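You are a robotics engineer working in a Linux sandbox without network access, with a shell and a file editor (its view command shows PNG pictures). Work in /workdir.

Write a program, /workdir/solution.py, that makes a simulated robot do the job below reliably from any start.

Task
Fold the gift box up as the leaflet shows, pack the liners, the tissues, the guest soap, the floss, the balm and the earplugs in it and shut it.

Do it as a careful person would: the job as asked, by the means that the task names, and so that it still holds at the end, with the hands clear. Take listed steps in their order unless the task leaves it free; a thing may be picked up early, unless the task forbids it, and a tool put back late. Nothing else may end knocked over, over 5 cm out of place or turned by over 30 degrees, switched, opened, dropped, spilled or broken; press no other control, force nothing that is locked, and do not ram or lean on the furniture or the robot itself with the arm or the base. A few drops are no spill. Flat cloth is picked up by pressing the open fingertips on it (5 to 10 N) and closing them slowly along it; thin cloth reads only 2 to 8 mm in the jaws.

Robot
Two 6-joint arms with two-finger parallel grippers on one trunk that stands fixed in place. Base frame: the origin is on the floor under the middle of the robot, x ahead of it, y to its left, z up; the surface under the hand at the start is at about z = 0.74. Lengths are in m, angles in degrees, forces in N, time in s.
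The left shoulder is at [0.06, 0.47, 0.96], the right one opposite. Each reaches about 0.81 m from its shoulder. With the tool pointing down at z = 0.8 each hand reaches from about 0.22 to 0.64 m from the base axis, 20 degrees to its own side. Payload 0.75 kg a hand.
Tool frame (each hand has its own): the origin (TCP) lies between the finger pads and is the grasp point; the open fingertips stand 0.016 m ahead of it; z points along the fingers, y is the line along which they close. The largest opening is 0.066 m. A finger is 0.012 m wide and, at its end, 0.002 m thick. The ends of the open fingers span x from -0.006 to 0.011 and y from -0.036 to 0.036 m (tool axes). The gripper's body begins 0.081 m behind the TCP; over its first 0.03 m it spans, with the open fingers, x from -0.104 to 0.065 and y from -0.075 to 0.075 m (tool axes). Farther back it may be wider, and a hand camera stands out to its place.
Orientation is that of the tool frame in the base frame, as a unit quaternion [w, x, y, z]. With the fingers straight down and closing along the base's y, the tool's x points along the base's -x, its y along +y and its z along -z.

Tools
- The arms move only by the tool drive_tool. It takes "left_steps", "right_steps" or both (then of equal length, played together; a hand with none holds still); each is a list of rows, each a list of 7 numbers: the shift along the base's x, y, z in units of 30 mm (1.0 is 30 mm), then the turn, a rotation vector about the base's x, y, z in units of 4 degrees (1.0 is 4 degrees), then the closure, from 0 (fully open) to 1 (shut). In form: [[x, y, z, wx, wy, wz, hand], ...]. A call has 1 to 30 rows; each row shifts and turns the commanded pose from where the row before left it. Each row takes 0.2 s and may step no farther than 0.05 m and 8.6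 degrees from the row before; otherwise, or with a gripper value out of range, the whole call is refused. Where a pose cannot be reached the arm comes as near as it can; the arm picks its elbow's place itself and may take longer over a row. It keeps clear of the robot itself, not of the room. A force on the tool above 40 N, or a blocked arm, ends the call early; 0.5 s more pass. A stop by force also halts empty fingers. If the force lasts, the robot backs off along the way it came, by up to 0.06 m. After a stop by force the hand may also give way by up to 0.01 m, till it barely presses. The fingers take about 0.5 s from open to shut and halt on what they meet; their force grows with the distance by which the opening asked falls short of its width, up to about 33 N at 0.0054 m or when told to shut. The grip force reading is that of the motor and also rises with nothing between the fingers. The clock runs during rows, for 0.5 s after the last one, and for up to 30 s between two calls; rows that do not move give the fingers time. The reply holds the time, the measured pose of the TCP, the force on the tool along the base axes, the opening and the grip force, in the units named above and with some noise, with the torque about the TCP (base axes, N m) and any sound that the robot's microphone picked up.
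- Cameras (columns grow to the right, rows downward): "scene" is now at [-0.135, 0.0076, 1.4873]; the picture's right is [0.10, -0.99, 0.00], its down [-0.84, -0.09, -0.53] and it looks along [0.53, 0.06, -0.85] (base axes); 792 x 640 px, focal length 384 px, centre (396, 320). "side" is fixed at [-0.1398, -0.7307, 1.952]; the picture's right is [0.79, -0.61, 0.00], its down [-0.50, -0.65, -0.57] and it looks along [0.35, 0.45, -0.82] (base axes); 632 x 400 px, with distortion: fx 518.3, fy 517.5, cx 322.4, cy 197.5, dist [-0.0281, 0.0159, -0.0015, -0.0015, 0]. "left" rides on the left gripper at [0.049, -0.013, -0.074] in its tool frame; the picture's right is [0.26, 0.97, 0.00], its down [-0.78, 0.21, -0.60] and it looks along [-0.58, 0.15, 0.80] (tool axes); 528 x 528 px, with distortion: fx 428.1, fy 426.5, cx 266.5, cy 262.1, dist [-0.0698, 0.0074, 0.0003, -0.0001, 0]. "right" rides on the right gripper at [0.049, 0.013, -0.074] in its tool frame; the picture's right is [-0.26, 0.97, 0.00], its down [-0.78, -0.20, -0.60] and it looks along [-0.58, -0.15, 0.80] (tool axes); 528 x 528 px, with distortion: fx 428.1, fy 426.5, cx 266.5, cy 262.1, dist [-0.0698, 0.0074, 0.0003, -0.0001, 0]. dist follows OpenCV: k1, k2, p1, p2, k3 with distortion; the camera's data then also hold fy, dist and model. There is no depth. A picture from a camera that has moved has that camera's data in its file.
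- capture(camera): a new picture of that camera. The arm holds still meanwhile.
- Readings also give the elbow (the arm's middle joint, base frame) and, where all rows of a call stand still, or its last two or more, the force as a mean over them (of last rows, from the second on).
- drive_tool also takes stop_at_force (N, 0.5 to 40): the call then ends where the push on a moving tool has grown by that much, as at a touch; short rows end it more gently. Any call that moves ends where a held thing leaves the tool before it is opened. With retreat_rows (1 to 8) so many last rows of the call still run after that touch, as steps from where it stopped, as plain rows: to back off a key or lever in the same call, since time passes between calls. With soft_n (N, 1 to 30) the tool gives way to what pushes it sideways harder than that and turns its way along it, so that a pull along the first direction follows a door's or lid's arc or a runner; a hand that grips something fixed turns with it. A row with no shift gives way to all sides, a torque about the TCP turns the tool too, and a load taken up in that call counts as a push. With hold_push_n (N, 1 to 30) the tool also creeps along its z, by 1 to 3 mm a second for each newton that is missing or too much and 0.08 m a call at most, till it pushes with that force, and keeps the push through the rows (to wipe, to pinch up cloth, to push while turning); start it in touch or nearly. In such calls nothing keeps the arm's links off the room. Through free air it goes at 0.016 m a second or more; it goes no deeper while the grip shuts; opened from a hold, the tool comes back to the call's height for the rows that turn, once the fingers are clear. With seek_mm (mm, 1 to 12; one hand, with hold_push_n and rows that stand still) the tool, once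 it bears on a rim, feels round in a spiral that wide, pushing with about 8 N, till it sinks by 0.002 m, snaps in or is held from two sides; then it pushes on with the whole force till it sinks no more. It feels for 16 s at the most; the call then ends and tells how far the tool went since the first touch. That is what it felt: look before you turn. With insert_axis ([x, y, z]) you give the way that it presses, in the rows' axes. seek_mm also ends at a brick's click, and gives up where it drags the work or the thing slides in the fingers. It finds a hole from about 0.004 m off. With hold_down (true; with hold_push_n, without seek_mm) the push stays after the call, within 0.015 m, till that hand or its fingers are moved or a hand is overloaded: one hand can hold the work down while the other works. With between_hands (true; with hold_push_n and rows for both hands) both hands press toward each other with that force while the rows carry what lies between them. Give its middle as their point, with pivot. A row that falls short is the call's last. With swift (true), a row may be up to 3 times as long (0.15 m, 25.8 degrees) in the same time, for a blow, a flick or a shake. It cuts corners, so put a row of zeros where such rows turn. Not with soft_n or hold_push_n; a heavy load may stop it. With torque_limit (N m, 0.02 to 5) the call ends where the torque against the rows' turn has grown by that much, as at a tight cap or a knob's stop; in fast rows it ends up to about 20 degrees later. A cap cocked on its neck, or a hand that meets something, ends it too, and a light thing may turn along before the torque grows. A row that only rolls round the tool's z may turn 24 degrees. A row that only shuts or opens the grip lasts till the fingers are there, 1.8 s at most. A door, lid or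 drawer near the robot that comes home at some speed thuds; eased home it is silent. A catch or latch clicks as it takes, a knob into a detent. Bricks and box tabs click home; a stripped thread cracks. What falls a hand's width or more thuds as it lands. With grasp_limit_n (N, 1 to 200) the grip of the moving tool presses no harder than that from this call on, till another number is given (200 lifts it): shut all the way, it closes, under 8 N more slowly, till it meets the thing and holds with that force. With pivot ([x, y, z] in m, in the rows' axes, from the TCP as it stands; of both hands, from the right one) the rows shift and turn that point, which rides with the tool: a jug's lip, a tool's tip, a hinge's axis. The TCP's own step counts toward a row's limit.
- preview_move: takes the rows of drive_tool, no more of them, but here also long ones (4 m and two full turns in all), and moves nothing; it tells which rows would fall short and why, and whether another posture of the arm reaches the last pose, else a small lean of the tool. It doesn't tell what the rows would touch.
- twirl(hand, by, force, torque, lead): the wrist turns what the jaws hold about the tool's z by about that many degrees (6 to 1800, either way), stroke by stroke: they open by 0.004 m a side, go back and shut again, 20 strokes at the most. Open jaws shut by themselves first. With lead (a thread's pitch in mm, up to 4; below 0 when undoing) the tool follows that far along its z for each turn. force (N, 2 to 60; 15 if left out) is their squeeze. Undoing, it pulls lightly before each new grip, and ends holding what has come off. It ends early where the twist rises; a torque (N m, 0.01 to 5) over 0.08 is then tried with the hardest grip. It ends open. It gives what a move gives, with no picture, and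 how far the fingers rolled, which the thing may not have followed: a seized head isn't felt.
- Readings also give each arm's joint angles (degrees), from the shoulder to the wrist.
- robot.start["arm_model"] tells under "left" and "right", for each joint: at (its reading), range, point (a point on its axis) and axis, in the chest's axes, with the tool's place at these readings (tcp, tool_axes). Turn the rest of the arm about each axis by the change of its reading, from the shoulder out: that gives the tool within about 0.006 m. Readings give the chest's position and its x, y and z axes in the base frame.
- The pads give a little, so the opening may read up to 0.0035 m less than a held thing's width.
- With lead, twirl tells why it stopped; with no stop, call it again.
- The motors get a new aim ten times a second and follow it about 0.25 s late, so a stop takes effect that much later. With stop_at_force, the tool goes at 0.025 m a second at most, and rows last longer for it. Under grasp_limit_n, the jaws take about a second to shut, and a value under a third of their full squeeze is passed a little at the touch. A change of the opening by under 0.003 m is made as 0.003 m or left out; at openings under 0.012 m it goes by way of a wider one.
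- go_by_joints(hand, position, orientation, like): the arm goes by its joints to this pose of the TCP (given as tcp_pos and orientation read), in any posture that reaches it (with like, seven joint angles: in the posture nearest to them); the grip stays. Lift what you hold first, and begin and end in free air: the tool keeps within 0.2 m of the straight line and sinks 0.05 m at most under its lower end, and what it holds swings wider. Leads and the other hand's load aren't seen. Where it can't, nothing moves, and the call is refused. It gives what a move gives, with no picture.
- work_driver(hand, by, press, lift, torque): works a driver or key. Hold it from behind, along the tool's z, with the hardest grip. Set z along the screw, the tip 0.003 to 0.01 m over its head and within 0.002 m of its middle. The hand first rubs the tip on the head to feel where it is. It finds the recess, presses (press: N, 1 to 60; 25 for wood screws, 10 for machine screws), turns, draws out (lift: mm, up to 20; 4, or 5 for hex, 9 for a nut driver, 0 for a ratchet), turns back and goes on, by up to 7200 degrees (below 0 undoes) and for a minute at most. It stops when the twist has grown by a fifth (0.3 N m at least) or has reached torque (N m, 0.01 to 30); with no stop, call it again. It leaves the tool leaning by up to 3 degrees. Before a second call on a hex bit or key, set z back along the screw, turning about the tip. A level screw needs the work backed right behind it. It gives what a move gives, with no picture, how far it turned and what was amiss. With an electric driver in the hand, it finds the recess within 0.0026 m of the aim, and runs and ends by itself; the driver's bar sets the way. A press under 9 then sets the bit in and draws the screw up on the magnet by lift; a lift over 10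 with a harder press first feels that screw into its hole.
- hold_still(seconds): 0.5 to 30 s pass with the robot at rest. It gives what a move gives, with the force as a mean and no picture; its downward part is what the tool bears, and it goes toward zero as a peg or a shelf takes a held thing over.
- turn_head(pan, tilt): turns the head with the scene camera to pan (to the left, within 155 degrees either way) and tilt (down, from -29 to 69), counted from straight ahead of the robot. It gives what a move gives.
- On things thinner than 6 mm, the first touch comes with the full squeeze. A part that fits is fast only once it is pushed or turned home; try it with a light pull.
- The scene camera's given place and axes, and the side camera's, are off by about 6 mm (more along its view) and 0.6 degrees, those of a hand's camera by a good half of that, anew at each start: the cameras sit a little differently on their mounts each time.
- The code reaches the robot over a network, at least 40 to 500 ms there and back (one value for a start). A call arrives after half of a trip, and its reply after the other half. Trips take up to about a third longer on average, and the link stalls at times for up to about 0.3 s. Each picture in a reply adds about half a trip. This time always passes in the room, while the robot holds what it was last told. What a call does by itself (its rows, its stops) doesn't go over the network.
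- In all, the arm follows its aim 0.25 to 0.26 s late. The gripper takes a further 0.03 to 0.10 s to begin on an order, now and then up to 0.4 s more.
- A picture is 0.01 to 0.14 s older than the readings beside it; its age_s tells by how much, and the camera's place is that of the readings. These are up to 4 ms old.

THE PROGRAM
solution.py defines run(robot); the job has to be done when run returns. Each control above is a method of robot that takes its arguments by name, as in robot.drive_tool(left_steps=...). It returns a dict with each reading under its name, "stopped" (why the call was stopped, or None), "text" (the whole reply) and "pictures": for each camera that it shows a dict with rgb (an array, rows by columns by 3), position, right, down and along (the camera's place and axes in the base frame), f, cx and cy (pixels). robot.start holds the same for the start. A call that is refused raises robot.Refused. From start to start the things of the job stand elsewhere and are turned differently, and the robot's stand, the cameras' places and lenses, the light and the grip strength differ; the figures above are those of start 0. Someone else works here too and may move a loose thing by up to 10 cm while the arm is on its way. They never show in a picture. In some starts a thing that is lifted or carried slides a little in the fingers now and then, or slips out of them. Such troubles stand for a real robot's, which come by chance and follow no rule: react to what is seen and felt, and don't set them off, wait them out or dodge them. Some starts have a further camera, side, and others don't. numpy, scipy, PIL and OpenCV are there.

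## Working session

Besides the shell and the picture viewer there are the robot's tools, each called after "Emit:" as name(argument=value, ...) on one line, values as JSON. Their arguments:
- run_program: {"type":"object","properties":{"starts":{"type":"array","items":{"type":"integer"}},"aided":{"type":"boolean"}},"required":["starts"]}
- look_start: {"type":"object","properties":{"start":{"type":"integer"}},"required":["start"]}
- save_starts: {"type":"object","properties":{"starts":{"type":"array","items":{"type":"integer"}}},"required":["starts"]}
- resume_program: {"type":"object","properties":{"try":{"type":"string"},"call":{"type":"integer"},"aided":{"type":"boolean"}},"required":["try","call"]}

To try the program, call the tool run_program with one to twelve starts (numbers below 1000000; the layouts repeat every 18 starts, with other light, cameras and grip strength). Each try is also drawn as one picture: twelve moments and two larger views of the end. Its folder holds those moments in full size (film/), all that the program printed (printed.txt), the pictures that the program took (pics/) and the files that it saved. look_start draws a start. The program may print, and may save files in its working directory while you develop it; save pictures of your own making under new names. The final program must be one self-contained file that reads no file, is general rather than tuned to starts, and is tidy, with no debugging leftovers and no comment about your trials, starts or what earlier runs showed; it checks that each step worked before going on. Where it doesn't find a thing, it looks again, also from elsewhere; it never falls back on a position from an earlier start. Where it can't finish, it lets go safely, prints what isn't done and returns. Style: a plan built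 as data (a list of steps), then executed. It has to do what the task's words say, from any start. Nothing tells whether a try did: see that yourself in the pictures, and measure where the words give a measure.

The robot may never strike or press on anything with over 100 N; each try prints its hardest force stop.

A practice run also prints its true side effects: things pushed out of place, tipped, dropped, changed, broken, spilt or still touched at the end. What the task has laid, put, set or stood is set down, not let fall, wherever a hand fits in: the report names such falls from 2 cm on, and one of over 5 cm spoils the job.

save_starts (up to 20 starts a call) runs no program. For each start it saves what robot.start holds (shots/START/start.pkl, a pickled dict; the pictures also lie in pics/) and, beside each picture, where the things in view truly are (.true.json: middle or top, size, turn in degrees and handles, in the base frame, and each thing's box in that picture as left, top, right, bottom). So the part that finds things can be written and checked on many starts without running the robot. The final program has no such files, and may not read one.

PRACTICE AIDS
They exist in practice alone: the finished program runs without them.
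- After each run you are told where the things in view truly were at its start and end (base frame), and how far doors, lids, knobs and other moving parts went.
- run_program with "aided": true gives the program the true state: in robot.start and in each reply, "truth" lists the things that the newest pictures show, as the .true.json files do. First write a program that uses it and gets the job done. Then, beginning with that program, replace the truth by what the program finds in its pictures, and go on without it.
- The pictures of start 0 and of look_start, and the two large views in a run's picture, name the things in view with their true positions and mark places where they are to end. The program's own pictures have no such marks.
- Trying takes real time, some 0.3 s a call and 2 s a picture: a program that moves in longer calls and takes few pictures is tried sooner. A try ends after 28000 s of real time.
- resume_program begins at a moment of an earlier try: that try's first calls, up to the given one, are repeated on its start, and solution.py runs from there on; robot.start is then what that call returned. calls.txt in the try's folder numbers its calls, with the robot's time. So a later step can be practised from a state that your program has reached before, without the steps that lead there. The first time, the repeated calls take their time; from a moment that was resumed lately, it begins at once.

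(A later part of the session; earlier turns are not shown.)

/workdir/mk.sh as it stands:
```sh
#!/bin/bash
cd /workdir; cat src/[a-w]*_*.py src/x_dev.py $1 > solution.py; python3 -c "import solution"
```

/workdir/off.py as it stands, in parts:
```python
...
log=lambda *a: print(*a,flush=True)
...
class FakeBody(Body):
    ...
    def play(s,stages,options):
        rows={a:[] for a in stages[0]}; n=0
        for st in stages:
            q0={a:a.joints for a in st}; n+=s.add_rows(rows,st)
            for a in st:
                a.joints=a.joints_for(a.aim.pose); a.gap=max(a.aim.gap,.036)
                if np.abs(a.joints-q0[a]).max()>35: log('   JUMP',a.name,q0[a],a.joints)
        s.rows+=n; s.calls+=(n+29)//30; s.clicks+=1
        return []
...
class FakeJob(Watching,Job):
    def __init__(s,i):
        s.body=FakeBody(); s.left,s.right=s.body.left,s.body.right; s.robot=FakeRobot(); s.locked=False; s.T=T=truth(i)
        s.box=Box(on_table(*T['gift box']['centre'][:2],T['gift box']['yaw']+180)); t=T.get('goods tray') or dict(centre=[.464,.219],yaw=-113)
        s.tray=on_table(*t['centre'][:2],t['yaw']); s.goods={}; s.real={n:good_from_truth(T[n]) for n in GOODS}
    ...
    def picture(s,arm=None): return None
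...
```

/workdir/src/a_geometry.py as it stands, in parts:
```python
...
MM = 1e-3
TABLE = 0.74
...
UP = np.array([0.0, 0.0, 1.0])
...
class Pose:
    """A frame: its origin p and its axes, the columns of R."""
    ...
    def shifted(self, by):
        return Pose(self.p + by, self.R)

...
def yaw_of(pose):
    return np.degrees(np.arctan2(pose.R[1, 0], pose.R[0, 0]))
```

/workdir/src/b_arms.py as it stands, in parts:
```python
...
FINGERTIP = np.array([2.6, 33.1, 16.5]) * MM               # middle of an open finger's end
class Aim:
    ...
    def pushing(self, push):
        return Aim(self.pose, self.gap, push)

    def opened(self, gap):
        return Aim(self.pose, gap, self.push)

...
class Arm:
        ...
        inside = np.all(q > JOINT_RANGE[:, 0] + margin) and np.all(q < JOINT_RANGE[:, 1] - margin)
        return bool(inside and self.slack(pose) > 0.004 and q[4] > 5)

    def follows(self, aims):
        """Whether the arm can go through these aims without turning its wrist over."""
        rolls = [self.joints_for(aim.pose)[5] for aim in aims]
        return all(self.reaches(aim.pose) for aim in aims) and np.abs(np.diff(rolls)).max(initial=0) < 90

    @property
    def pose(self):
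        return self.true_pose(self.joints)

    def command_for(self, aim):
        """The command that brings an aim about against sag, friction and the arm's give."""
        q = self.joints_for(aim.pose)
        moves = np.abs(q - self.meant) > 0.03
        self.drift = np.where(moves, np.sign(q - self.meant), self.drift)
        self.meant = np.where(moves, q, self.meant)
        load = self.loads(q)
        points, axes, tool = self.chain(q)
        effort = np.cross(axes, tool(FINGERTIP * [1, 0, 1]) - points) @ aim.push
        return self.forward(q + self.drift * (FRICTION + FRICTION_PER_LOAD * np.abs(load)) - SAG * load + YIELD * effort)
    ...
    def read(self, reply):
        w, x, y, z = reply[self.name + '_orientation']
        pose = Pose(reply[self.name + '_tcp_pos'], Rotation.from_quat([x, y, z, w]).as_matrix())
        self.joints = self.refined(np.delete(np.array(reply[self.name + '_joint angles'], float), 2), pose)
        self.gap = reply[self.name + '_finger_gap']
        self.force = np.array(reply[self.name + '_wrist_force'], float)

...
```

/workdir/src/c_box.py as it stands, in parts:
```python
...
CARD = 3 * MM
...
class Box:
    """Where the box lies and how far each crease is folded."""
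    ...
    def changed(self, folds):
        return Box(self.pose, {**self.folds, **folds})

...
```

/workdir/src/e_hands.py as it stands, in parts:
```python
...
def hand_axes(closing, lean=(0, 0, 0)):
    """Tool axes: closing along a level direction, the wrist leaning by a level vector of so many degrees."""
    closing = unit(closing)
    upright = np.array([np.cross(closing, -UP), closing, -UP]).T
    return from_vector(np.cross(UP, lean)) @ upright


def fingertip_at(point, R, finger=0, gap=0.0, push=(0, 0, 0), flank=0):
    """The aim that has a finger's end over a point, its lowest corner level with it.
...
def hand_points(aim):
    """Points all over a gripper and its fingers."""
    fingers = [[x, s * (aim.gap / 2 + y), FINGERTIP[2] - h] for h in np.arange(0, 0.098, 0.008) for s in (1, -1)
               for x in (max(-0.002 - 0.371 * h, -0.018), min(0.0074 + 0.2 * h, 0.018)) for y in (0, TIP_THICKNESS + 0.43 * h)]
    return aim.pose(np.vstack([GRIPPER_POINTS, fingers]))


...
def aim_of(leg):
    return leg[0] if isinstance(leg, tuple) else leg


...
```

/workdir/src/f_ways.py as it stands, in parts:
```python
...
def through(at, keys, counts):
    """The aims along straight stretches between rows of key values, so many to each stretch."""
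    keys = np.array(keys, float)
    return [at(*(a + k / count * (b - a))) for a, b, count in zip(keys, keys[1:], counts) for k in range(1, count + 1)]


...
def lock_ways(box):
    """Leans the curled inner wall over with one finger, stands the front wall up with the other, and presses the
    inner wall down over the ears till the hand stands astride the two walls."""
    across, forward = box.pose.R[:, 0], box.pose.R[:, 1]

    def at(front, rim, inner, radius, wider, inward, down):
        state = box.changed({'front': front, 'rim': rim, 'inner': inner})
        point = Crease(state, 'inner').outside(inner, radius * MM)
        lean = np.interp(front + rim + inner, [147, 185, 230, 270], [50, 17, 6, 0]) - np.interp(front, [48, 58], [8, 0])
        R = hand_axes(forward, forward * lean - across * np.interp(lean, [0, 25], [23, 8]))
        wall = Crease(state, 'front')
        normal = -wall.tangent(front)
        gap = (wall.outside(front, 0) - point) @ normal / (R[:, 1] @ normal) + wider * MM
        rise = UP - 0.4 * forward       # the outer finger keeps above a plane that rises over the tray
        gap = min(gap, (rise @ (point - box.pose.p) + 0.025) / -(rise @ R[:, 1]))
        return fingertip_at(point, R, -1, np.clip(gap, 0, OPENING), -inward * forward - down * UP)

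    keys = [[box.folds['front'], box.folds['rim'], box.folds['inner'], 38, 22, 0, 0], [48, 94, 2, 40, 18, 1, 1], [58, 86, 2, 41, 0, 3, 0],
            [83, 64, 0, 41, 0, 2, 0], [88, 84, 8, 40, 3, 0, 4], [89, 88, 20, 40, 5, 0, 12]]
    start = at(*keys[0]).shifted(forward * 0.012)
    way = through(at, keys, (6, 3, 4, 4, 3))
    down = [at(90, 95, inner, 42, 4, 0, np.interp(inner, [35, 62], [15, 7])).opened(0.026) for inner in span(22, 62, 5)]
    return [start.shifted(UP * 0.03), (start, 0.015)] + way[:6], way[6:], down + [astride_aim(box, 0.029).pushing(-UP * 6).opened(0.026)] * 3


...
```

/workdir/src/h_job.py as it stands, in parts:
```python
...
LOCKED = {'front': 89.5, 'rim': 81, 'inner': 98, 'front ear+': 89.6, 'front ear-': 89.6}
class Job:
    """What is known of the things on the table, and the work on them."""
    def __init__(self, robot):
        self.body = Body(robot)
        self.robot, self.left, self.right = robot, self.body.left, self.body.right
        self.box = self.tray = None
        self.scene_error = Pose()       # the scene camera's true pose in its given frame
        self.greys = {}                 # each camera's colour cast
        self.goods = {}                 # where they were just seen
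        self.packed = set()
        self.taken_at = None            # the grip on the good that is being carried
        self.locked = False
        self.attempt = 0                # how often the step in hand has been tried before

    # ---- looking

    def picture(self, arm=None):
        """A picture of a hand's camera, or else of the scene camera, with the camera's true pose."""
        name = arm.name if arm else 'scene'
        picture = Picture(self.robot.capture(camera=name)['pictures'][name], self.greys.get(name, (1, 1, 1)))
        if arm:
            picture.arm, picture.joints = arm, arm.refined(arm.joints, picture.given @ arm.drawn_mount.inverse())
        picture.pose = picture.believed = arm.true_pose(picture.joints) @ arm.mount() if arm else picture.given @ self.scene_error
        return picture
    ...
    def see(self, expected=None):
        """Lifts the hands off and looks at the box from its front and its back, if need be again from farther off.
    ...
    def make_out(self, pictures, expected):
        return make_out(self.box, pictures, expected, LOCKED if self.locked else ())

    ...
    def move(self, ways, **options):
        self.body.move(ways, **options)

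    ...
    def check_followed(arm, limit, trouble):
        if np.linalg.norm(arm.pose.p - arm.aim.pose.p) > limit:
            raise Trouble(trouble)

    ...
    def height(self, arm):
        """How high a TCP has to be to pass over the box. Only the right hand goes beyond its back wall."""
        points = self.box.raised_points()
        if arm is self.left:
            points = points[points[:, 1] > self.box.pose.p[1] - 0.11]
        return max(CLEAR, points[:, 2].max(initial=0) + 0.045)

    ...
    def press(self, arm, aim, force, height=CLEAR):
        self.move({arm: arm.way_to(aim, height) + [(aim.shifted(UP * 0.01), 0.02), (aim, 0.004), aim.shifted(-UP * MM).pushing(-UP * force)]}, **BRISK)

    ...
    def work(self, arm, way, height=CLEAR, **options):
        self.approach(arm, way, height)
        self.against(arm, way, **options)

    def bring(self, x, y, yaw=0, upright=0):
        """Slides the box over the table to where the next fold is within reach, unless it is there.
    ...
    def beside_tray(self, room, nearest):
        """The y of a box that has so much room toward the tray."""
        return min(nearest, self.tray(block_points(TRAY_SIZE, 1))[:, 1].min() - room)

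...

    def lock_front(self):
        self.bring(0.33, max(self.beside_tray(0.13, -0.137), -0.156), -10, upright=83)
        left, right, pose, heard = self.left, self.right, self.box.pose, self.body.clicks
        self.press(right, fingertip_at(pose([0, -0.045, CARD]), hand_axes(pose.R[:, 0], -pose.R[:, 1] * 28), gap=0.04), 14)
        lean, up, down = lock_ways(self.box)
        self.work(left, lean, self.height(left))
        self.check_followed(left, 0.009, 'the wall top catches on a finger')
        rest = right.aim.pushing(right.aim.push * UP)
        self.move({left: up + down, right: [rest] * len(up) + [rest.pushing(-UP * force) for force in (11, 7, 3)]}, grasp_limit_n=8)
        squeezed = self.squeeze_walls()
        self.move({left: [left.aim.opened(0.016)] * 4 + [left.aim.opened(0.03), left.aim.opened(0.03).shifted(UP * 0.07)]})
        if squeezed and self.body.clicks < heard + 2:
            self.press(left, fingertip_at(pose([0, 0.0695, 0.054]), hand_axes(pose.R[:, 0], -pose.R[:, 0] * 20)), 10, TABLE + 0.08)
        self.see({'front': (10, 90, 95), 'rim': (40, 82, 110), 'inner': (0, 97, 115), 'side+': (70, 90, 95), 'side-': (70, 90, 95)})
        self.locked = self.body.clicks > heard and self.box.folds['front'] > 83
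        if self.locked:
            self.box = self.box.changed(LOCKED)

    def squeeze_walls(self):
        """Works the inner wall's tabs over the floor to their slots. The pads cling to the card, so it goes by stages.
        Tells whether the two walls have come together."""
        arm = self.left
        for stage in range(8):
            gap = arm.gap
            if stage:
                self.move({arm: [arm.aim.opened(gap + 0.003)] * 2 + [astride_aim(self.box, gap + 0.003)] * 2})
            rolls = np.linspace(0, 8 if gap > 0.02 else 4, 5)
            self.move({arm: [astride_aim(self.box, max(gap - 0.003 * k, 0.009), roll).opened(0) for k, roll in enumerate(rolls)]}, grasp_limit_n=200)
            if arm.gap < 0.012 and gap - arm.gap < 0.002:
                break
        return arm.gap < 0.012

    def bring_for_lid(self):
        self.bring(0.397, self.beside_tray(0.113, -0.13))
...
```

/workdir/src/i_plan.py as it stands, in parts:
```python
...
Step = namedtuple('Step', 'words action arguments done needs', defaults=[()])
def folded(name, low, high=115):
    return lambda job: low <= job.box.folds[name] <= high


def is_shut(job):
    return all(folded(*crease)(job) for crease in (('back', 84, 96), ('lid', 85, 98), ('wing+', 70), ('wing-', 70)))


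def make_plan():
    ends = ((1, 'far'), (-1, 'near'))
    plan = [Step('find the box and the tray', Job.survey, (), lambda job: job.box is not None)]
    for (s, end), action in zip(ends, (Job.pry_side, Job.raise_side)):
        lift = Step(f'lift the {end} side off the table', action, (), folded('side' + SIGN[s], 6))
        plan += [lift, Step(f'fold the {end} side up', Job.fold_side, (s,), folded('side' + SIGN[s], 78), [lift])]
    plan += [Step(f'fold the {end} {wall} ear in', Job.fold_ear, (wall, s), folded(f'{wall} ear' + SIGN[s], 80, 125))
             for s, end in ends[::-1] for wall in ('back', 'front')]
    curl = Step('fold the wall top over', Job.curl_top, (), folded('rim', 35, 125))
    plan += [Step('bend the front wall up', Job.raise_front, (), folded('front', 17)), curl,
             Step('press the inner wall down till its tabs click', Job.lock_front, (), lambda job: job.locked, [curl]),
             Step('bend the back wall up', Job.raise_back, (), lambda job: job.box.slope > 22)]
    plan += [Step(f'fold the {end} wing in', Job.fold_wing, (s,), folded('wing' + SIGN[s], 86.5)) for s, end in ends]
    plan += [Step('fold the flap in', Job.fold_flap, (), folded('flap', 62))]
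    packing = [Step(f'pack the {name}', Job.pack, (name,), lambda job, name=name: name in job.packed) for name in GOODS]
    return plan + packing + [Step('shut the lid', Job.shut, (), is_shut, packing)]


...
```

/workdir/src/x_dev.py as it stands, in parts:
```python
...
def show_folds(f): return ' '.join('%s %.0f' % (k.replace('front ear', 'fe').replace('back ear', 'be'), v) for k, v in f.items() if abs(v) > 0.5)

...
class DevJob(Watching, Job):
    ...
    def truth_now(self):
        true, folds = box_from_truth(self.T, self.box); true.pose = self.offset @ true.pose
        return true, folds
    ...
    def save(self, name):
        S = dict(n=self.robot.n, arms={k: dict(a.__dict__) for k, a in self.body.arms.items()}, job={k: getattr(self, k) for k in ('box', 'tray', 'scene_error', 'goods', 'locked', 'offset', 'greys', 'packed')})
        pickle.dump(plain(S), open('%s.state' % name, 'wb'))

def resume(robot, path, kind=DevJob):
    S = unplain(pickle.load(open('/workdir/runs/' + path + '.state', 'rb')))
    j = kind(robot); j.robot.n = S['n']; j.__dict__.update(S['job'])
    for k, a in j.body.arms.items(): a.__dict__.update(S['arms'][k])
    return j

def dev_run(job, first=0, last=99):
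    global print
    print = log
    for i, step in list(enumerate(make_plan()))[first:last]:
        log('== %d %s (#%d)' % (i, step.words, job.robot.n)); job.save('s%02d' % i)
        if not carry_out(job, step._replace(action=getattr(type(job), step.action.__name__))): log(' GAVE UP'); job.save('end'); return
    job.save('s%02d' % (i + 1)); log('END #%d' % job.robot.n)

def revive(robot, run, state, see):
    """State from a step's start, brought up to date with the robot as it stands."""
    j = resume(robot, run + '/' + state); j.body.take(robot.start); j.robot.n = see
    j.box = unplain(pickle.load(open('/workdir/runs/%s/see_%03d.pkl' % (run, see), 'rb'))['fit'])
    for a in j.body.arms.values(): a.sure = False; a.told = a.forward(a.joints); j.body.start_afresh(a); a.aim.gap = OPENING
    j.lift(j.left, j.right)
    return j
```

View /workdir/v/a.png

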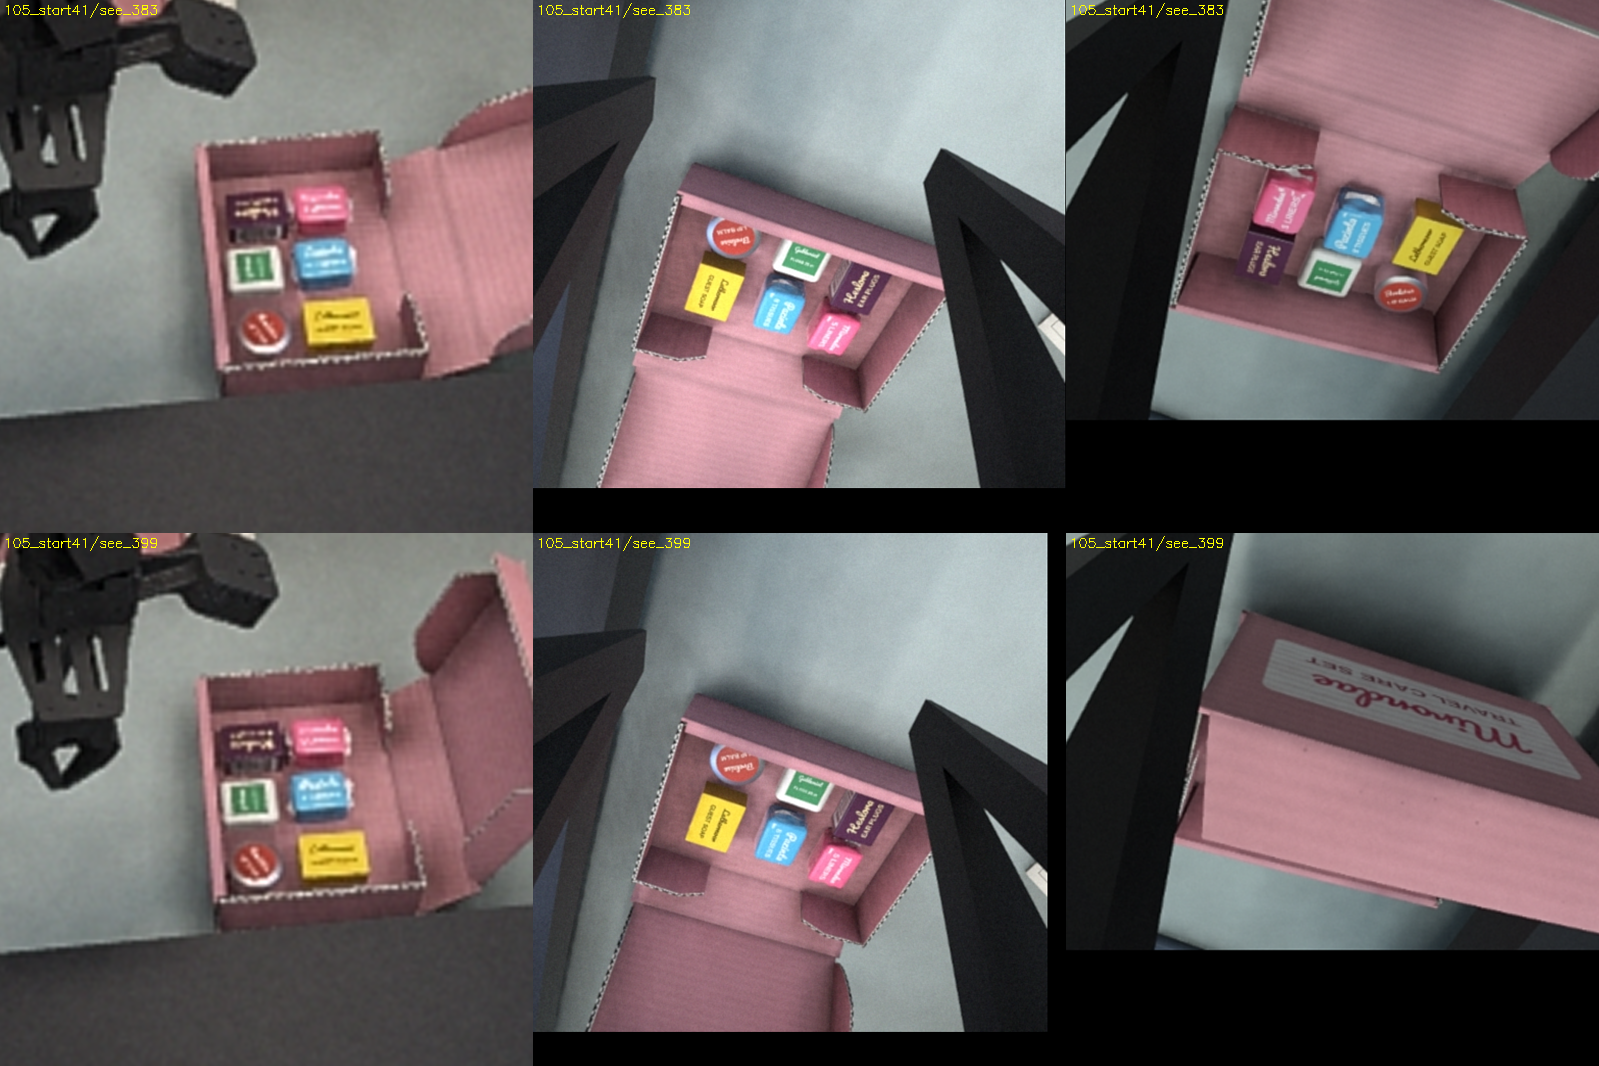

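```bash
cd /workdir && python3 - <<'EOF'
def sub(f, a, b):
    s = open(f).read(); assert s.count(a) == 1, (f, a, s.count(a)); open(f, 'w').write(s.replace(a, b))
H, F, P = 'src/h_job.py', 'src/f_ways.py', 'src/i_plan.py'
sub(F, "lean = np.interp(front + rim + inner, [147, 185, 230, 270], [50, 17, 6, 0]) - np.interp(front, [48, 58], [8, 0])", "lean = np.interp(front + rim + inner, [75, 140, 147, 185, 230, 270], [44, 51, 50, 17, 6, 0])")
sub(F, "rise = UP - 0.4 * forward ", "rise = UP - 0.33 * forward")
sub(F, "+ 0.025) / -(rise", "+ 0.022) / -(rise")
sub(F, """    keys = [[box.folds['front'], box.folds['rim'], box.folds['inner'], 38, 22, 0, 0], [48, 94, 2, 40, 18, 1, 1], [58, 86, 2, 41, 0, 3, 0],
            [83, 64, 0, 41, 0, 2, 0], [88, 84, 8, 40, 3, 0, 4], [89, 88, 20, 40, 5, 0, 12]]
""", """    front = box.folds['front']
    leaned = max(44, front + 15)
    keys = [[front, box.folds['rim'], box.folds['inner'], 24, 30, 0, 0], [leaned, 139 - leaned, 3, 35, 14, 1, 1], [leaned + 2, 137 - leaned, 3, 34, 0, 1, 1],
            [64, 80, 2, 35, 0, 3, 0], [83, 64, 0, 38, 0, 2, 0], [88, 84, 8, 39, 3, 0, 4], [89, 88, 20, 40, 5, 0, 12]]
""")
sub(F, "way = through(at, keys, (6, 3, 4, 4, 3))", "way = through(at, keys, (8, 3, 4, 3, 4, 3))")
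sub(F, "+ way[:6], way[6:], down", "+ way[:8], way[8:], down")
s = open(H).read(); a = s.index('    def lock_front'); b = s.index('    def squeeze_walls')
s = s[:a] + '''    def hold_for_lock(self):
        self.bring(0.33, max(self.beside_tray(0.145, -0.137), -0.156), -10, upright=83)
        pose = self.box.pose
        self.press(self.right, fingertip_at(pose([0, -0.045, CARD]), hand_axes(pose.R[:, 0], -pose.R[:, 1] * 28), gap=0.04), 14)

    def double_front(self):
        self.hold_for_lock()
        left, right, self.body.clicks = self.left, self.right, 0
        lean, up, down = lock_ways(self.box)
        self.work(left, lean, self.height(left))
        self.check_followed(left, 0.009, 'the wall top catches on a finger')
        rest = right.aim.pushing(right.aim.push * UP)
        self.move({left: up + down, right: [rest] * len(up) + [rest.pushing(-UP * force) for force in (11, 7, 3)]}, grasp_limit_n=8)
        if left.gap < 0.038:
            self.squeeze_walls()
        loose = left.aim.opened(left.gap + 0.008)
        self.move({left: [loose] * 4 + [loose.opened(left.gap + 0.02), loose.opened(left.gap + 0.02).shifted(UP * 0.07)]}, grasp_limit_n=200)
        self.see({'front': (10, 90, 95), 'rim': (40, 82, 110), 'inner': (0, 97, 115), 'side+': (70, 90, 95), 'side-': (70, 90, 95)})

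    def press_tabs(self):
        pose = self.box.pose
        self.press(self.left, fingertip_at(pose([0, 0.07, 0.054]), hand_axes(pose.R[:, 0], -pose.R[:, 0] * 20)), 20 + 4 * self.attempt)
        self.see({'front': (10, 90, 95), 'rim': (40, 82, 110), 'inner': (0, 97, 115)})

''' + s[b:]
s = s.replace('''        """Works the inner wall's tabs over the floor to their slots. The pads cling to the card, so it goes by stages.
        Tells whether the two walls have come together."""''', '''        """Works the inner wall's tabs over the floor to their slots. The pads cling to the card, so it goes by stages."""''')
s = s.replace('''                break
        return arm.gap < 0.012
''', '''                break
''')
s = s.replace("        self.locked = False\n", "")
s = s.replace('''    # ---- looking
''', '''    @property
    def locked(self):
        return self.body.clicks >= 2 and self.box.folds['front'] > 83

    # ---- looking
''')
s = s.replace("""        return make_out(self.box, pictures, expected, LOCKED if self.locked else ())""", """        return make_out(self.box.changed(LOCKED) if self.locked else self.box, pictures, expected, LOCKED if self.locked else ())""")
open(H, 'w').write(s)
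sub(P, """    plan += [Step('bend the front wall up', Job.raise_front, (), folded('front', 17)), curl,
             Step('press the inner wall down till its tabs click', Job.lock_front, (), lambda job: job.locked, [curl]),
""", """    double = Step('stand the front wall up and turn the inner wall down', Job.double_front, (), is_doubled, [curl])
    plan += [Step('bend the front wall up', Job.raise_front, (), folded('front', 17)), curl, double,
             Step('press the inner wall down till its tabs click', Job.press_tabs, (), lambda job: job.locked, [double]),
""")
sub(P, """def is_shut(job):""", """def is_doubled(job):
    return job.box.folds['front'] > 83 and job.box.folds['rim'] + job.box.folds['inner'] > 160


def is_shut(job):""")
s = open('src/x_dev.py').read()
s = s.replace("'goods', 'locked', 'offset'", "'goods', 'offset'").replace("S = dict(n=self.robot.n,", "S = dict(n=self.robot.n, clicks=self.body.clicks,")
s = s.replace("j.__dict__.update(S['job'])", "j.body.clicks = S.get('clicks', 2 * S['job'].pop('locked', 0)); j.__dict__.update(S['job'])")
open('src/x_dev.py', 'w').write(s)
s = open('off.py').read().replace(" s.locked=False;", "").replace("s.clicks+=1", "s.clicks+=options.get('grasp_limit_n')==8 and 2"); open('off.py', 'w').write(s)
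EOF
sed -n '/^def make_out/,$p' src/dd_fit.py; sed -n '/^def fit_box/,/^def make_out/p' src/dd_fit.py
cat > t56.py <<'EOF'
exec(open('/workdir/off.py').read().split("if __name__")[0])
for st in ({'front': 12, 'rim': 62}, {'front': 44, 'rim': 52}):
  box = Box(Pose((0, 0, TABLE)), st)
  for w in lock_ways(box):
    print(' '.join(('%.0f,%.0f>%.0f,%.0f' % (*(aim_of(a).pose([FINGERTIP[0], -aim_of(a).gap / 2, FINGERTIP[2]]) - box.pose.p)[1:] / MM, *(aim_of(a).pose([FINGERTIP[0], aim_of(a).gap / 2, FINGERTIP[2]]) - box.pose.p)[1:] / MM)) for a in w))
  P = np.vstack([hand_points(aim_of(a)) for a in lock_ways(box)[0]]) - box.pose.p
  print([(y, round(P[P[:, 1] > y * MM, 2].min() / MM)) for y in (120, 140, 160, 175, 200)])
EOF
python3 t56.py
```

```text
def make_outline(pitch=7 * MM):
    """Points along all cut edges (their parent is -1) and creases of the blank."""
    contours = {name: (panel[3][:, :2] / MM).astype(np.float32) for name, panel in PANELS.items()}
    loops = [(name, panel[3]) for name, panel in PANELS.items()] + [('floor', np.c_[slot, np.full(4, CARD / 2)][::-1]) for slot in SLOTS]
    rows = []
    for number, (name, loop) in enumerate(loops):
        sense = np.sign(cv2.contourArea((loop[:, :2] / MM).astype(np.float32), True)) * (1 if number < len(PANELS) else -1)
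        for a, b in zip(loop, np.roll(loop, -1, 0)):
            outward, count = sense * np.cross(unit(b - a), UP), round(np.linalg.norm(b - a) / pitch)
            for k in range(count):
                point = a + (b - a) * (k + 0.5) / count
                beside = [other for other in NAMES if other != name and number < len(PANELS)
                          and cv2.pointPolygonTest(contours[other], tuple((point / MM + 0.4 * outward)[:2]), False) > 0]
                if not beside or PANELS[name][0] in beside:
                    rows.append((NAMES.index(name), NAMES.index(beside[0]) if beside else -1, point, unit(b - a), outward))
    return Outline(*map(np.array, zip(*rows)))


def panel_bounds():
    """Each panel's convex hull as eight half planes."""
    bounds = np.zeros((len(PANELS), 8, 3))
    for k, panel in enumerate(PANELS.values()):
        planes = ConvexHull(panel[3][:, :2]).equations
        bounds[k] = planes[np.arange(8) % len(planes)]
    return bounds


def lineage(name):
    return [name] + lineage(PANELS[name][0]) if name else []


OUTLINE, BOUNDS = make_outline(), panel_bounds()
MOVES = np.array([[joint in lineage(name) for name in NAMES] for joint in NAMES])   # which panels each crease moves


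class Edges:
    """The edges of a box at which a picture should show the card's colour ending."""

    def __init__(self, box, picture, panels=None):
        frames = list(box.frames().values())
        R, p = np.array([frame.R for frame in frames]), np.array([frame.p for frame in frames])
        chosen = np.ones(len(NAMES), bool) if panels is None else panels
        panel, parent, *flat = (field[chosen[OUTLINE.panel]] for field in OUTLINE)
        points, along, outward = (np.einsum('nij,nj->ni', R[panel], vector) for vector in flat)
        points += p[panel]
        ray, normal, cut = unit(points - picture.pose.p), R[panel, :, 2], parent < 0
        side = np.cross(along, ray)
        length, side = np.linalg.norm(side, axis=1), unit(side)
        width = np.sum(side * outward, 1)
        side *= np.sign(width)[:, None]
        beyond = np.sum(side * np.einsum('nij,nj->ni', R[parent], flat[2]), 1)
        points += np.where(cut[:, None], -np.sign(np.sum(normal * ray, 1))[:, None] * normal, 1.2 * side) * CARD / 2
        pixels = picture.project(points)
        good = np.where(cut, np.abs(width) > 0.14, beyond < -0.02) & (length > 0.3) & picture.shows(pixels, 5)
        good &= (sample(picture.blind, pixels, 0) == 0) & ((panel > 0) | (box.folds['front'] < 60) | (np.abs(flat[0][:, 1] - 0.0705) > 0.004))
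        good &= points[:, 0] + ray[:, 0] * (DECK_TOP - points[:, 2]) / ray[:, 2] > DECK_FRONT + 5 * MM
        good[good] = ~self.hidden(R, p, picture.pose.p, points[good], panel[good], parent[good])
        self.picture, self.panel, self.points, self.pixels, self.weight = picture, panel[good], points[good], pixels[good], length[good]
        tangent = unit(picture.project(self.points + along[good] * MM) - self.pixels)[:, ::-1] * [-1, 1]
        self.across = tangent * np.sign(np.sum(tangent * (picture.project(self.points + side[good] * MM) - self.pixels), 1))[:, None]

    @staticmethod
    def hidden(R, p, eye, points, panel, parent):
        """Which edges lie behind other panels, or are creases that lie before them."""
        eyes = np.einsum('kji,kj->ki', R, eye - p)[:, None]
        rays = (points - eye) @ R
        share = (CARD / 2 - eyes[..., 2]) / (rays[..., 2] + 1e-12)
        hits = eyes[..., :2] + share[..., None] * rays[..., :2]
        inside = (hits @ BOUNDS[..., :2].transpose(0, 2, 1) + BOUNDS[:, None, :, 2]).max(2) < 1.5 * MM
        others = (np.arange(len(R))[:, None] != panel) & (np.arange(len(R))[:, None] != parent)
        before = (1 - share) * np.linalg.norm(rays, axis=2) > 2.5 * MM
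        return np.any(inside & others & (share > 0) & (before | (parent >= 0)), 0)

    def support(self):
        """How well each edge shows, from 1 down to below 0."""
        offsets = np.arange(-3, 3.1) * (1.0 if self.picture.arm else 0.7)
        values = sample(self.picture.red, self.pixels[:, None] + self.across[:, None] * offsets[None, :, None])
        fall = np.clip((values[:, :-2] - values[:, 2:]) / 9, 0, 1) * [0.6, 0.9, 1.0, 0.9, 0.6]
        return self.weight * (fall.max(1, initial=0) - 0.4 - 0.5 * (values[:, :3].max(1, initial=0) < 9))


def panel_scores(box, pictures, panels=None):
    views = [Edges(box, picture, panels) for picture in pictures]
    return sum(np.bincount(view.panel, view.support(), len(NAMES)) for view in views)


def search_place(box, pictures, panels, reach, swing):
    """The box moved to where the card's colour best fills its outline."""
    for cell, notch in ((reach / 8, swing / 5), (reach / 32, swing / 15)):
        steps = np.arange(-8, 9) * cell
        shifts = np.stack(np.meshgrid(steps, steps, 0), -1).reshape(-1, 1, 3)
        yaws = np.arange(-5, 6) * notch
        scores = np.zeros((len(yaws), len(shifts))) - 0.1 * np.linalg.norm(shifts[:, 0], axis=1) / 0.01
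        for picture in pictures:
            edges = Edges(box, picture, panels)
            scale = np.linalg.norm(box.pose.p - picture.pose.p) / picture.focal[0]
            soft = gaussian_filter(np.where(picture.blind, 0.5, picture.red > 9), 0.6 * cell / scale)
            points, across = edges.points[::3], edges.across[::3] * max(0.8 * cell, 4 * MM) / scale
            for i, yaw in enumerate(yaws):
                pixels = picture.project(about(box.pose.p, UP, yaw)(points) + shifts)
                scores[i] += np.sum((sample(soft, pixels - across, 0) - sample(soft, pixels + across, 0)) * picture.shows(pixels), 1)
        i, k = np.unravel_index(scores.argmax(), scores.shape)
        box = Box(about(box.pose.p, UP, yaws[i]).shifted(shifts[k, 0]) @ box.pose, box.folds)
    return box


def refine_box(box, pictures, reaches, spreads, panels=None):
    """Fits the box's place, its creases within their spreads, and a slight turn of each camera to the edges."""
    count = 3 + len(NAMES)
    first = np.r_[box.pose.p[:2] / MM, yaw_of(box.pose), list(box.folds.values()), np.zeros(2 * len(pictures))]
    spread = np.r_[30, 30, 10, spreads, np.repeat([0.25 if picture.arm else 0.12 for picture in pictures], 2)]
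    state = first.copy()
    for reach in reaches:
        frames = box.frames()
        origins = np.array([box.pose.p] + [frames[name](PANELS[name][1]) for name in NAMES[1:]])
        axes = np.radians([UP] + [frames[name].R @ PANELS[name][2] for name in NAMES[1:]])
        normal, pull = np.diag(spread ** -2.0), (first - state) / spread ** 2
        for k, picture in enumerate(pictures):
            own = slice(count + 2 * k, count + 2 * k + 2)
            picture.pose = picture.believed @ Pose(R=from_vector([*state[own], 0]))
            edges, pixels = Edges(box, picture, panels), reach * (1.0 if picture.arm else 0.5)
            found, peak = find_steps(picture.red, edges.pixels, edges.across, max(pixels, 1.5), picture.blind)
            miss = np.sum((found - edges.pixels) * edges.across, 1)
            slope = np.stack([np.sum((picture.project(edges.points + step) - edges.pixels) * edges.across, 1) for step in np.eye(3) * MM], 1) / MM
            turns = np.einsum('nkj,nj->nk', np.cross(axes, edges.points[:, None] - origins), slope) * MOVES.T[edges.panel]
            J = np.zeros((len(miss), len(state)))
            J[:, :2], J[:, 2], J[:, 4:count] = slope[:, :2] * MM, turns[:, 0], turns[:, 1:]
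            J[:, own] = -np.radians(np.cross(edges.points - picture.pose.p, slope) @ picture.pose.R[:, :2])
            weight = 0.2 * edges.weight * np.clip(peak / 5 - 0.4, 0, 1) / (1 + (miss / max(0.7, pixels / 2.5)) ** 2)
            normal, pull = normal + J.T @ (J * weight[:, None]), pull + J.T @ (weight * miss)
        state += np.linalg.solve(normal, pull)
        box = Box(on_table(state[0] * MM, state[1] * MM, state[2]), dict(zip(NAMES, state[3:count])))
    return box


def scan_folds(box, pictures, ranges):
    """Tries each uncertain crease all through its range, from the floor outward, and keeps the likeliest shapes."""
    shapes, waiting = [box], np.array([name in ranges for name in NAMES])
    for k in np.flatnonzero(waiting):
        name, waiting[k] = NAMES[k], False
        loose = MOVES[waiting].any(0)
        crease, frames = Crease(box, name), box.frames()
        radius = max(np.linalg.norm(np.cross(frames[other](PANELS[other][3]) - crease.origin, crease.axis), axis=1).max()
                     for other, moved in zip(NAMES, MOVES[k]) if moved)
        low, likely, high = ranges[name]
        angles = span(low, high, np.degrees(3 * MM / radius))

        def merit(shape, panels=None):
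            scores = panel_scores(shape, pictures, panels)
            return np.where(loose, np.maximum(scores, 0), scores).sum() - 0.06 * abs(shape.folds[name] - likely)

        peaks = []
        for shape in shapes:
            merits = np.array([merit(shape.changed({name: angle}), MOVES[k]) for angle in angles])
            tops = np.flatnonzero(merits >= maximum_filter1d(merits, 3))
            peaks += [shape.changed({name: angles[i]}) for i in tops[np.argsort(-merits[tops])[:3]]]
        merits = np.array([merit(shape) for shape in peaks])
        margin = 40 if (MOVES[k] & loose).any() else 3
        shapes = [peaks[i] for i in np.argsort(-merits)[:4] if merits[i] > merits.max() - margin]
    return shapes[0]


def covered(box, picture):
    """The share of the card's colour on the table, this side of the leaflet, that the box accounts for."""
    masks = np.zeros((2, picture.height, picture.width), np.uint8)
    around = [[x, box.pose.p[1] + y, TABLE] for x, y in ((0.2, -0.35), (0.54, -0.35), (0.54, 0.1), (0.2, 0.1))]
    cv2.fillPoly(masks[0], [picture.project(around).astype(np.int32)], 1)
    for name, frame in box.frames().items():
        cv2.fillPoly(masks[1], [picture.project(frame(PANELS[name][3])).astype(np.int32)], 1)
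    card = picture.card_masks()[0] & (masks[0] > 0)
    return cv2.dilate(masks[1], np.ones((7, 7), np.uint8))[card].sum() / (card.sum() + 1)


def fit_box(box, pictures, ranges, reach=0.04, swing=10):
    """The box as the pictures show it, of which the scene camera's is the first, with how well they bear it out."""
    for picture in pictures:
        picture.pose = picture.believed
    box = box.changed({name: likely for name, (_, likely, _) in ranges.items()})
    doubtful = MOVES[[name in ranges and np.ptp(ranges[name]) > 30 for name in NAMES]].any(0)
    known = ~doubtful if np.sum(~doubtful[OUTLINE.panel]) > 150 else None
    spreads = np.array([6.0 if name in ranges else 0.4 for name in NAMES])
    box = search_place(box, pictures, known, reach, swing)
    box = refine_box(box, pictures, (8, 6, 4, 3), spreads / 2, known)
    box = scan_folds(box, pictures, ranges)
    box = refine_box(box, pictures, (4, 3, 3, 2, 2), spreads)
    support = np.concatenate([Edges(box, picture).support() for picture in pictures])
    whole = covered(box, pictures[0])
    return Fit(box, whole * np.sum(support > 0) / max(len(support), 40 * len(pictures)), whole * support.sum())


def make_out(box, pictures, expected, fast):
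    """Fits the box as it is expected to be or, failing that, as it was, or anywhere and anyhow. Some creases are fast."""
    folds = {name: angle for name, angle in box.folds.items() if name not in ('floor', *fast)}
    ranges = {name: (angle - 12, angle, angle + 12) for name, angle in folds.items() if abs(angle) > 3} | expected
    unchanged = ranges | {name: (min(low, box.folds[name]), box.folds[name], high) for name, (low, _, high) in expected.items()}
    anyhow = {name: (-20 if 'ear' in name or name == 'flap' else 0, angle, 125) for name, angle in folds.items()}
    fits = []
    for guess, enough in (((ranges,), 0.88), ((unchanged,), 0.84), ((ranges, 0.17, 35), 0.8), ((anyhow, 0.17, 35), 0)):
        fits.append(fit_box(box, pictures, *guess))
        best = max(fits, key=lambda fit: fit.support)
        if best.share > enough:
            break
    return best
def fit_box(box, pictures, ranges, reach=0.04, swing=10):
    """The box as the pictures show it, of which the scene camera's is the first, with how well they bear it out."""
    for picture in pictures:
        picture.pose = picture.believed
    box = box.changed({name: likely for name, (_, likely, _) in ranges.items()})
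    doubtful = MOVES[[name in ranges and np.ptp(ranges[name]) > 30 for name in NAMES]].any(0)
    known = ~doubtful if np.sum(~doubtful[OUTLINE.panel]) > 150 else None
    spreads = np.array([6.0 if name in ranges else 0.4 for name in NAMES])
    box = search_place(box, pictures, known, reach, swing)
    box = refine_box(box, pictures, (8, 6, 4, 3), spreads / 2, known)
    box = scan_folds(box, pictures, ranges)
    box = refine_box(box, pictures, (4, 3, 3, 2, 2), spreads)
    support = np.concatenate([Edges(box, picture).support() for picture in pictures])
    whole = covered(box, pictures[0])
    return Fit(box, whole * np.sum(support > 0) / max(len(support), 40 * len(pictures)), whole * support.sum())


def make_out(box, pictures, expected, fast):
148,71>162,58 148,41>162,28 131,47>150,28 125,53>149,28 118,57>147,27 111,60>143,26 104,63>138,24 96,64>133,22 89,65>126,20 81,64>117,20
81,64>114,24 81,64>111,28 81,65>107,32 77,67>104,34 73,69>101,35 69,71>98,36 65,72>95,36 59,74>91,37 53,76>86,36 46,78>82,35 42,72>82,35 38,67>82,35 35,61>82,36 33,55>82,36 32,51>83,36 32,47>83,33 32,43>83,30
44,32>70,27 45,30>71,25 46,27>72,23 47,24>73,21 48,22>74,19 50,20>75,17 51,18>77,16 53,16>78,14 54,15>80,13 51,6>77,6 51,6>77,6 51,6>77,6
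[(120, 18), (140, 23), (160, 26), (175, 32), (200, 39)]
123,98>161,58 123,68>161,28 107,70>144,30 102,72>139,31 97,73>134,31 92,74>129,31 87,74>124,31 81,74>119,30 76,73>113,28 71,72>108,27
71,72>105,30 70,72>102,34 70,72>98,38 69,72>97,38 68,72>97,37 66,72>96,37 65,72>95,36 59,74>91,37 53,76>86,36 46,78>82,35 42,72>82,35 38,67>82,35 35,61>82,36 33,55>82,36 32,51>83,36 32,47>83,33 32,43>83,30
44,32>70,27 45,30>71,25 46,27>72,23 47,24>73,21 48,22>74,19 50,20>75,17 51,18>77,16 53,16>78,14 54,15>80,13 51,6>77,6 51,6>77,6 51,6>77,6
[(120, 26), (140, 26), (160, 26), (175, 32), (200, 40)]
```

```bash
cd /workdir && cat > probe.py <<'EOF'
class Probe(DevJob):
    fine = False
    def brief(self, tag, only, arm, extra=''):
        self.T = {}; self.picture(); b, f = self.truth_now(); I = lambda v: np.round(v).astype(int)
        log('    ~%s #%d e%s F%s g%.0f' % (tag, self.robot.n, I((arm.pose.p - arm.aim.pose.p) / MM), I(arm.force), arm.gap / MM), I((b.pose.p - self.box.pose.p)[:2] / MM), round(yaw_of(b.pose) - yaw_of(self.box.pose)),
            show_folds({n: f[n] for n in only if n in f}), extra)
    def move(self, ways, **o):
        where = self.where(); n = max(map(len, ways.values())); LOCK = ('front', 'rim', 'inner', 'front ear+', 'front ear-')
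        if self.fine and (where.endswith('double_front/work/against') or where.endswith('double_front') and n > 20):
            cuts = (0, 4, 6, 8, 10) if n < 20 else (0, 3, 7, 10, 14, 17, 99)
            for a, b in zip(cuts, cuts[1:]):
                DevJob.move(self, {arm: way[a:b] or way[-1:] for arm, way in ways.items()}, **o); self.brief('k%d' % b, LOCK, self.left)
            return
        DevJob.move(self, ways, **o)
        if where.endswith('double_front') and n > 20 or where.endswith('double_front/work/against') or where.endswith('press_tabs/press'): self.brief('lock', LOCK, self.left)
        if where.endswith('squeeze_walls') and 'grasp_limit_n' in o: log('    g%.1f' % (self.left.gap / MM))
        if where.endswith('shut') and self.right in ways: log('    e%.0f g%.0f' % (np.linalg.norm(self.right.pose.p - self.right.aim.pose.p) / MM, self.right.gap / MM))
EOF
cat probe.py > exp.py; cat >> exp.py <<'EOF'
def run(robot):
    j = revive(robot, '105_start45', 's11', 208); j.__class__ = Probe; j.fine = True
    dev_run(j, 11, 13)
EOF
./mk.sh exp.py; python3 off.py 9 11 | grep -v "^==.*ok" | cut -c1-150
```

```text
######## layout 9
   CLOSE hands/deck [ 16  51 100] at [26 26  0] of 29 in double_front
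   CLOSE hands/deck [ 12  50 100] at [0 0 0] of 5 in double_front/squeeze_walls
   CLOSE hands/deck [ 11  50 100] at [2 2 0] of 4 in double_front/squeeze_walls
   CLOSE hands/deck [ 12  50 100] at [0 0 0] of 5 in double_front/squeeze_walls
   CLOSE hands/deck [ 11  50 100] at [2 2 0] of 4 in double_front/squeeze_walls
   CLOSE hands/deck [ 12  50 100] at [0 0 0] of 5 in double_front/squeeze_walls
   CLOSE hands/deck [ 11  50 100] at [2 2 0] of 4 in double_front/squeeze_walls
   CLOSE hands/deck [ 12  50 100] at [0 0 0] of 5 in double_front/squeeze_walls
   CLOSE hands/deck [ 11  50 100] at [2 2 0] of 4 in double_front/squeeze_walls
   CLOSE hands/deck [ 12  50 100] at [0 0 0] of 5 in double_front/squeeze_walls
   CLOSE hands/deck [ 11  50 100] at [2 2 0] of 4 in double_front/squeeze_walls
   CLOSE hands/deck [ 12  50 100] at [0 0 0] of 5 in double_front/squeeze_walls
   CLOSE hands/deck [ 11  50 100] at [2 2 0] of 4 in double_front/squeeze_walls
   CLOSE hands/deck [ 12  50 100] at [0 0 0] of 5 in double_front/squeeze_walls
   CLOSE hands/deck [ 11  50 100] at [2 2 0] of 4 in double_front/squeeze_walls
   CLOSE hands/deck [ 12  50 100] at [0 0 0] of 5 in double_front/squeeze_walls
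rows 4033 calls 266 time 1046.0
```

Emit:
resume_program(try="105_start45", call=208, aided=true)

```text
start 45: the program ran to its end; ended at 672 s after 60 calls; force stops 0; side effects: none; picture: runs/106_start45/film.png
truly, at the start (base frame, m): gift box middle [0.34, -0.287, 0.741], turned -166.0 degrees; liners middle [0.429, 0.174, 0.757], turned -105.0 degrees; gift box inside top [0.34, -0.289, 0.743], turned -166.0 degrees; tissues middle [0.333, 0.118, 0.757], turned -101.0 degrees; guest soap middle [0.353, 0.194, 0.754], turned -109.0 degrees; floss middle [0.389, 0.023, 0.752], turned 160.0 degrees; balm middle [0.409, 0.098, 0.753], turned 175.0 degrees; earplugs middle [0.313, 0.043, 0.756], turned -103.0 degrees; goods tray middle [0.371, 0.108, 0.746], turned 165.0 degrees; gift box inner wall middle [0.301, -0.134, 0.741], turned to -0.0 degrees (shut 90.0, open 0.0); gift box wall top middle [0.308, -0.161, 0.741], turned to -0.0 degrees (shut 90.0, open 0.0); gift box front wall middle [0.315, -0.188, 0.741], turned to -0.0 degrees (shut 90.0, open 0.0); gift box left front ear middle [0.437, -0.157, 0.741], turned to -0.0 degrees (shut 90.0, open 0.0); gift box left side middle [0.463, -0.256, 0.741], turned to 0.0 degrees (shut 90.0, open 0.0); gift box leaflet middle [0.639, -0.009, 0.873], turned -82.0 degrees; gift box right side middle [0.217, -0.318, 0.741], turned to 0.0 degrees (shut 90.0, open 0.0)
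truly, at the end (base frame, m): gift box middle [0.335, -0.147, 0.742], turned 170.0 degrees; liners middle [0.427, 0.177, 0.757], turned -105.0 degrees; gift box inside top [0.335, -0.149, 0.743], turned 170.0 degrees; tissues middle [0.332, 0.122, 0.757], turned -101.0 degrees; guest soap middle [0.352, 0.198, 0.754], turned -109.0 degrees; floss middle [0.387, 0.026, 0.752], turned 160.0 degrees; balm middle [0.407, 0.102, 0.753], turned 175.0 degrees; earplugs middle [0.311, 0.047, 0.756], turned -103.0 degrees; gift box left back ear middle [0.395, -0.232, 0.766], turned to 88.8 degrees (shut 90.0, open 0.0); gift box wall top middle [0.348, -0.075, 0.793], turned to 70.2 degrees (shut 90.0, open 0.0); gift box left lid wing middle [0.416, -0.365, 0.742], turned to 0.5 degrees (shut 90.0, open 0.0); gift box front wall middle [0.348, -0.072, 0.767], turned to 89.7 degrees (shut 90.0, open 0.0); gift box inner wall middle [0.347, -0.079, 0.769], turned to 107.5 degrees (shut 90.0, open 0.0); gift box left side middle [0.435, -0.164, 0.767], turned to 90.2 degrees (shut 90.0, open 0.0); gift box back wall middle [0.318, -0.248, 0.742], turned to -0.0 degrees (shut 90.0, open 0.0); gift box lid middle [0.302, -0.343, 0.741], turned to 0.0 degrees (shut 90.0, open 0.0)
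truly, parts that move: gift box inner wall turns from 90 (shut) to 0 (open) degrees: -0 at the start, -0 to 109.6 on the way, 107.5 at the end; gift box wall top turns from 90 (shut) to 0 (open) degrees: -0 at the start, -0.3 to 111.1 on the way, 70.2 at the end; gift box front wall turns from 90 (shut) to 0 (open) degrees: -0 at the start, -0.1 to 89.9 on the way, 89.7 at the end; gift box left front ear turns from 90 (shut) to 0 (open) degrees: -0 at the start, -67.3 to 106.6 on the way, 89.6 at the end; gift box left side turns from 90 (shut) to 0 (open) degrees: 0 at the start, 0 to 159.4 on the way, 90.2 at the end; gift box right side turns from 90 (shut) to 0 (open) degrees: 0 at the start, -0.1 to 150.3 on the way, 90.1 at the end; gift box back wall turns from 90 (shut) to 0 (open) degrees: -0 at the start, -1.6 to 9.4 on the way, -0 at the end; gift box lid turns from 90 (shut) to 0 (open) degrees: 0 at the start, -0.1 to 0.9 on the way, 0 at the end
```

```bash
cd /workdir; cat $(ls -d runs/* | tail -1)/log.txt | cut -c1-200
```

```text
== 11 stand the front wall up and turn the inner wall down (#210)
    ~k4 #215 e[0 1 0] F[-6  7  6] g36 [2 1] 0 front 21 rim 74 inner 3 fe+ 89 fe- 88 
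    ~k6 #217 e[0 1 0] F[-6  9  7] g48 [2 0] 0 front 31 rim 79 inner 3 fe+ 89 fe- 88 
    ~k8 #219 e[0 0 0] F[-4  8  6] g55 [2 1] 0 front 40 rim 85 inner 4 fe+ 89 fe- 88 
    ~k10 #221 e[0 1 0] F[-5 10  6] g58 [2 0] 0 front 49 rim 93 inner 4 fe+ 89 fe- 88 
    ~k3 #223 e[1 1 0] F[ 2  1 -7] g44 [2 1] 0 front 47 rim 94 inner 5 fe+ 89 fe- 88 
    ~k7 #225 e[1 1 1] F[-6 14  6] g48 [2 1] 0 front 66 rim 78 inner 4 fe+ 89 fe- 88 
    ~k10 #227 e[1 1 2] F[-6 13  6] g56 [2 1] 0 front 86 rim 60 inner 2 fe+ 89 fe- 89 
    ~k14 #229 e[ 0  2 -5] F[-8 15  4] g53 [2 1] 0 front 87 rim 94 inner 5 fe+ 90 fe- 89 
    ~k17 #231 e[  0   4 -11] F[-6 14  6] g53 [2 1] 0 front 88 rim 98 inner 26 fe+ 90 fe- 90 
    ~k99 #233 e[-4  0  0] F[-2  3 10] g38 [5 1] 0 front 88 rim 97 inner 46 fe+ 90 fe- 90 
    g20.9
    g11.5
    g8.6
    g8.6
  see #247 t641 q0.91 337,-153,-11  front 90 rim 64(70!) inner 115(108!) side+ 91 fe+ 95 side- 91 fe- 96(90!)
== 12 press the inner wall down till its tabs click (#247)
    ~lock #249 e[-1  0  2] F[-1  0 24] g0 [1 0] 0 front 90 rim 70 inner 108 fe+ 90 
  see #254 t651 q0.87 335,-152,-11  front 90 rim 85(70!) inner 96(108!)
    ~lock #256 e[0 0 2] F[ 1 -4 27] g0 [0 0] 0 front 90 rim 70 inner 108 fe+ 90 
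  see #261 t662 q0.89 334,-151,-10  front 90 rim 85(70!) inner 96(108!) fe- 87
    ~lock #263 e[0 1 2] F[ 2 -5 31] g0 [ 0 -1] 0 front 90 rim 70 inner 107 fe+ 90 
  see #268 t672 q0.87 332,-149,-10  front 90 rim 85(70!) inner 96(108!) fe- 96
 GAVE UP
```

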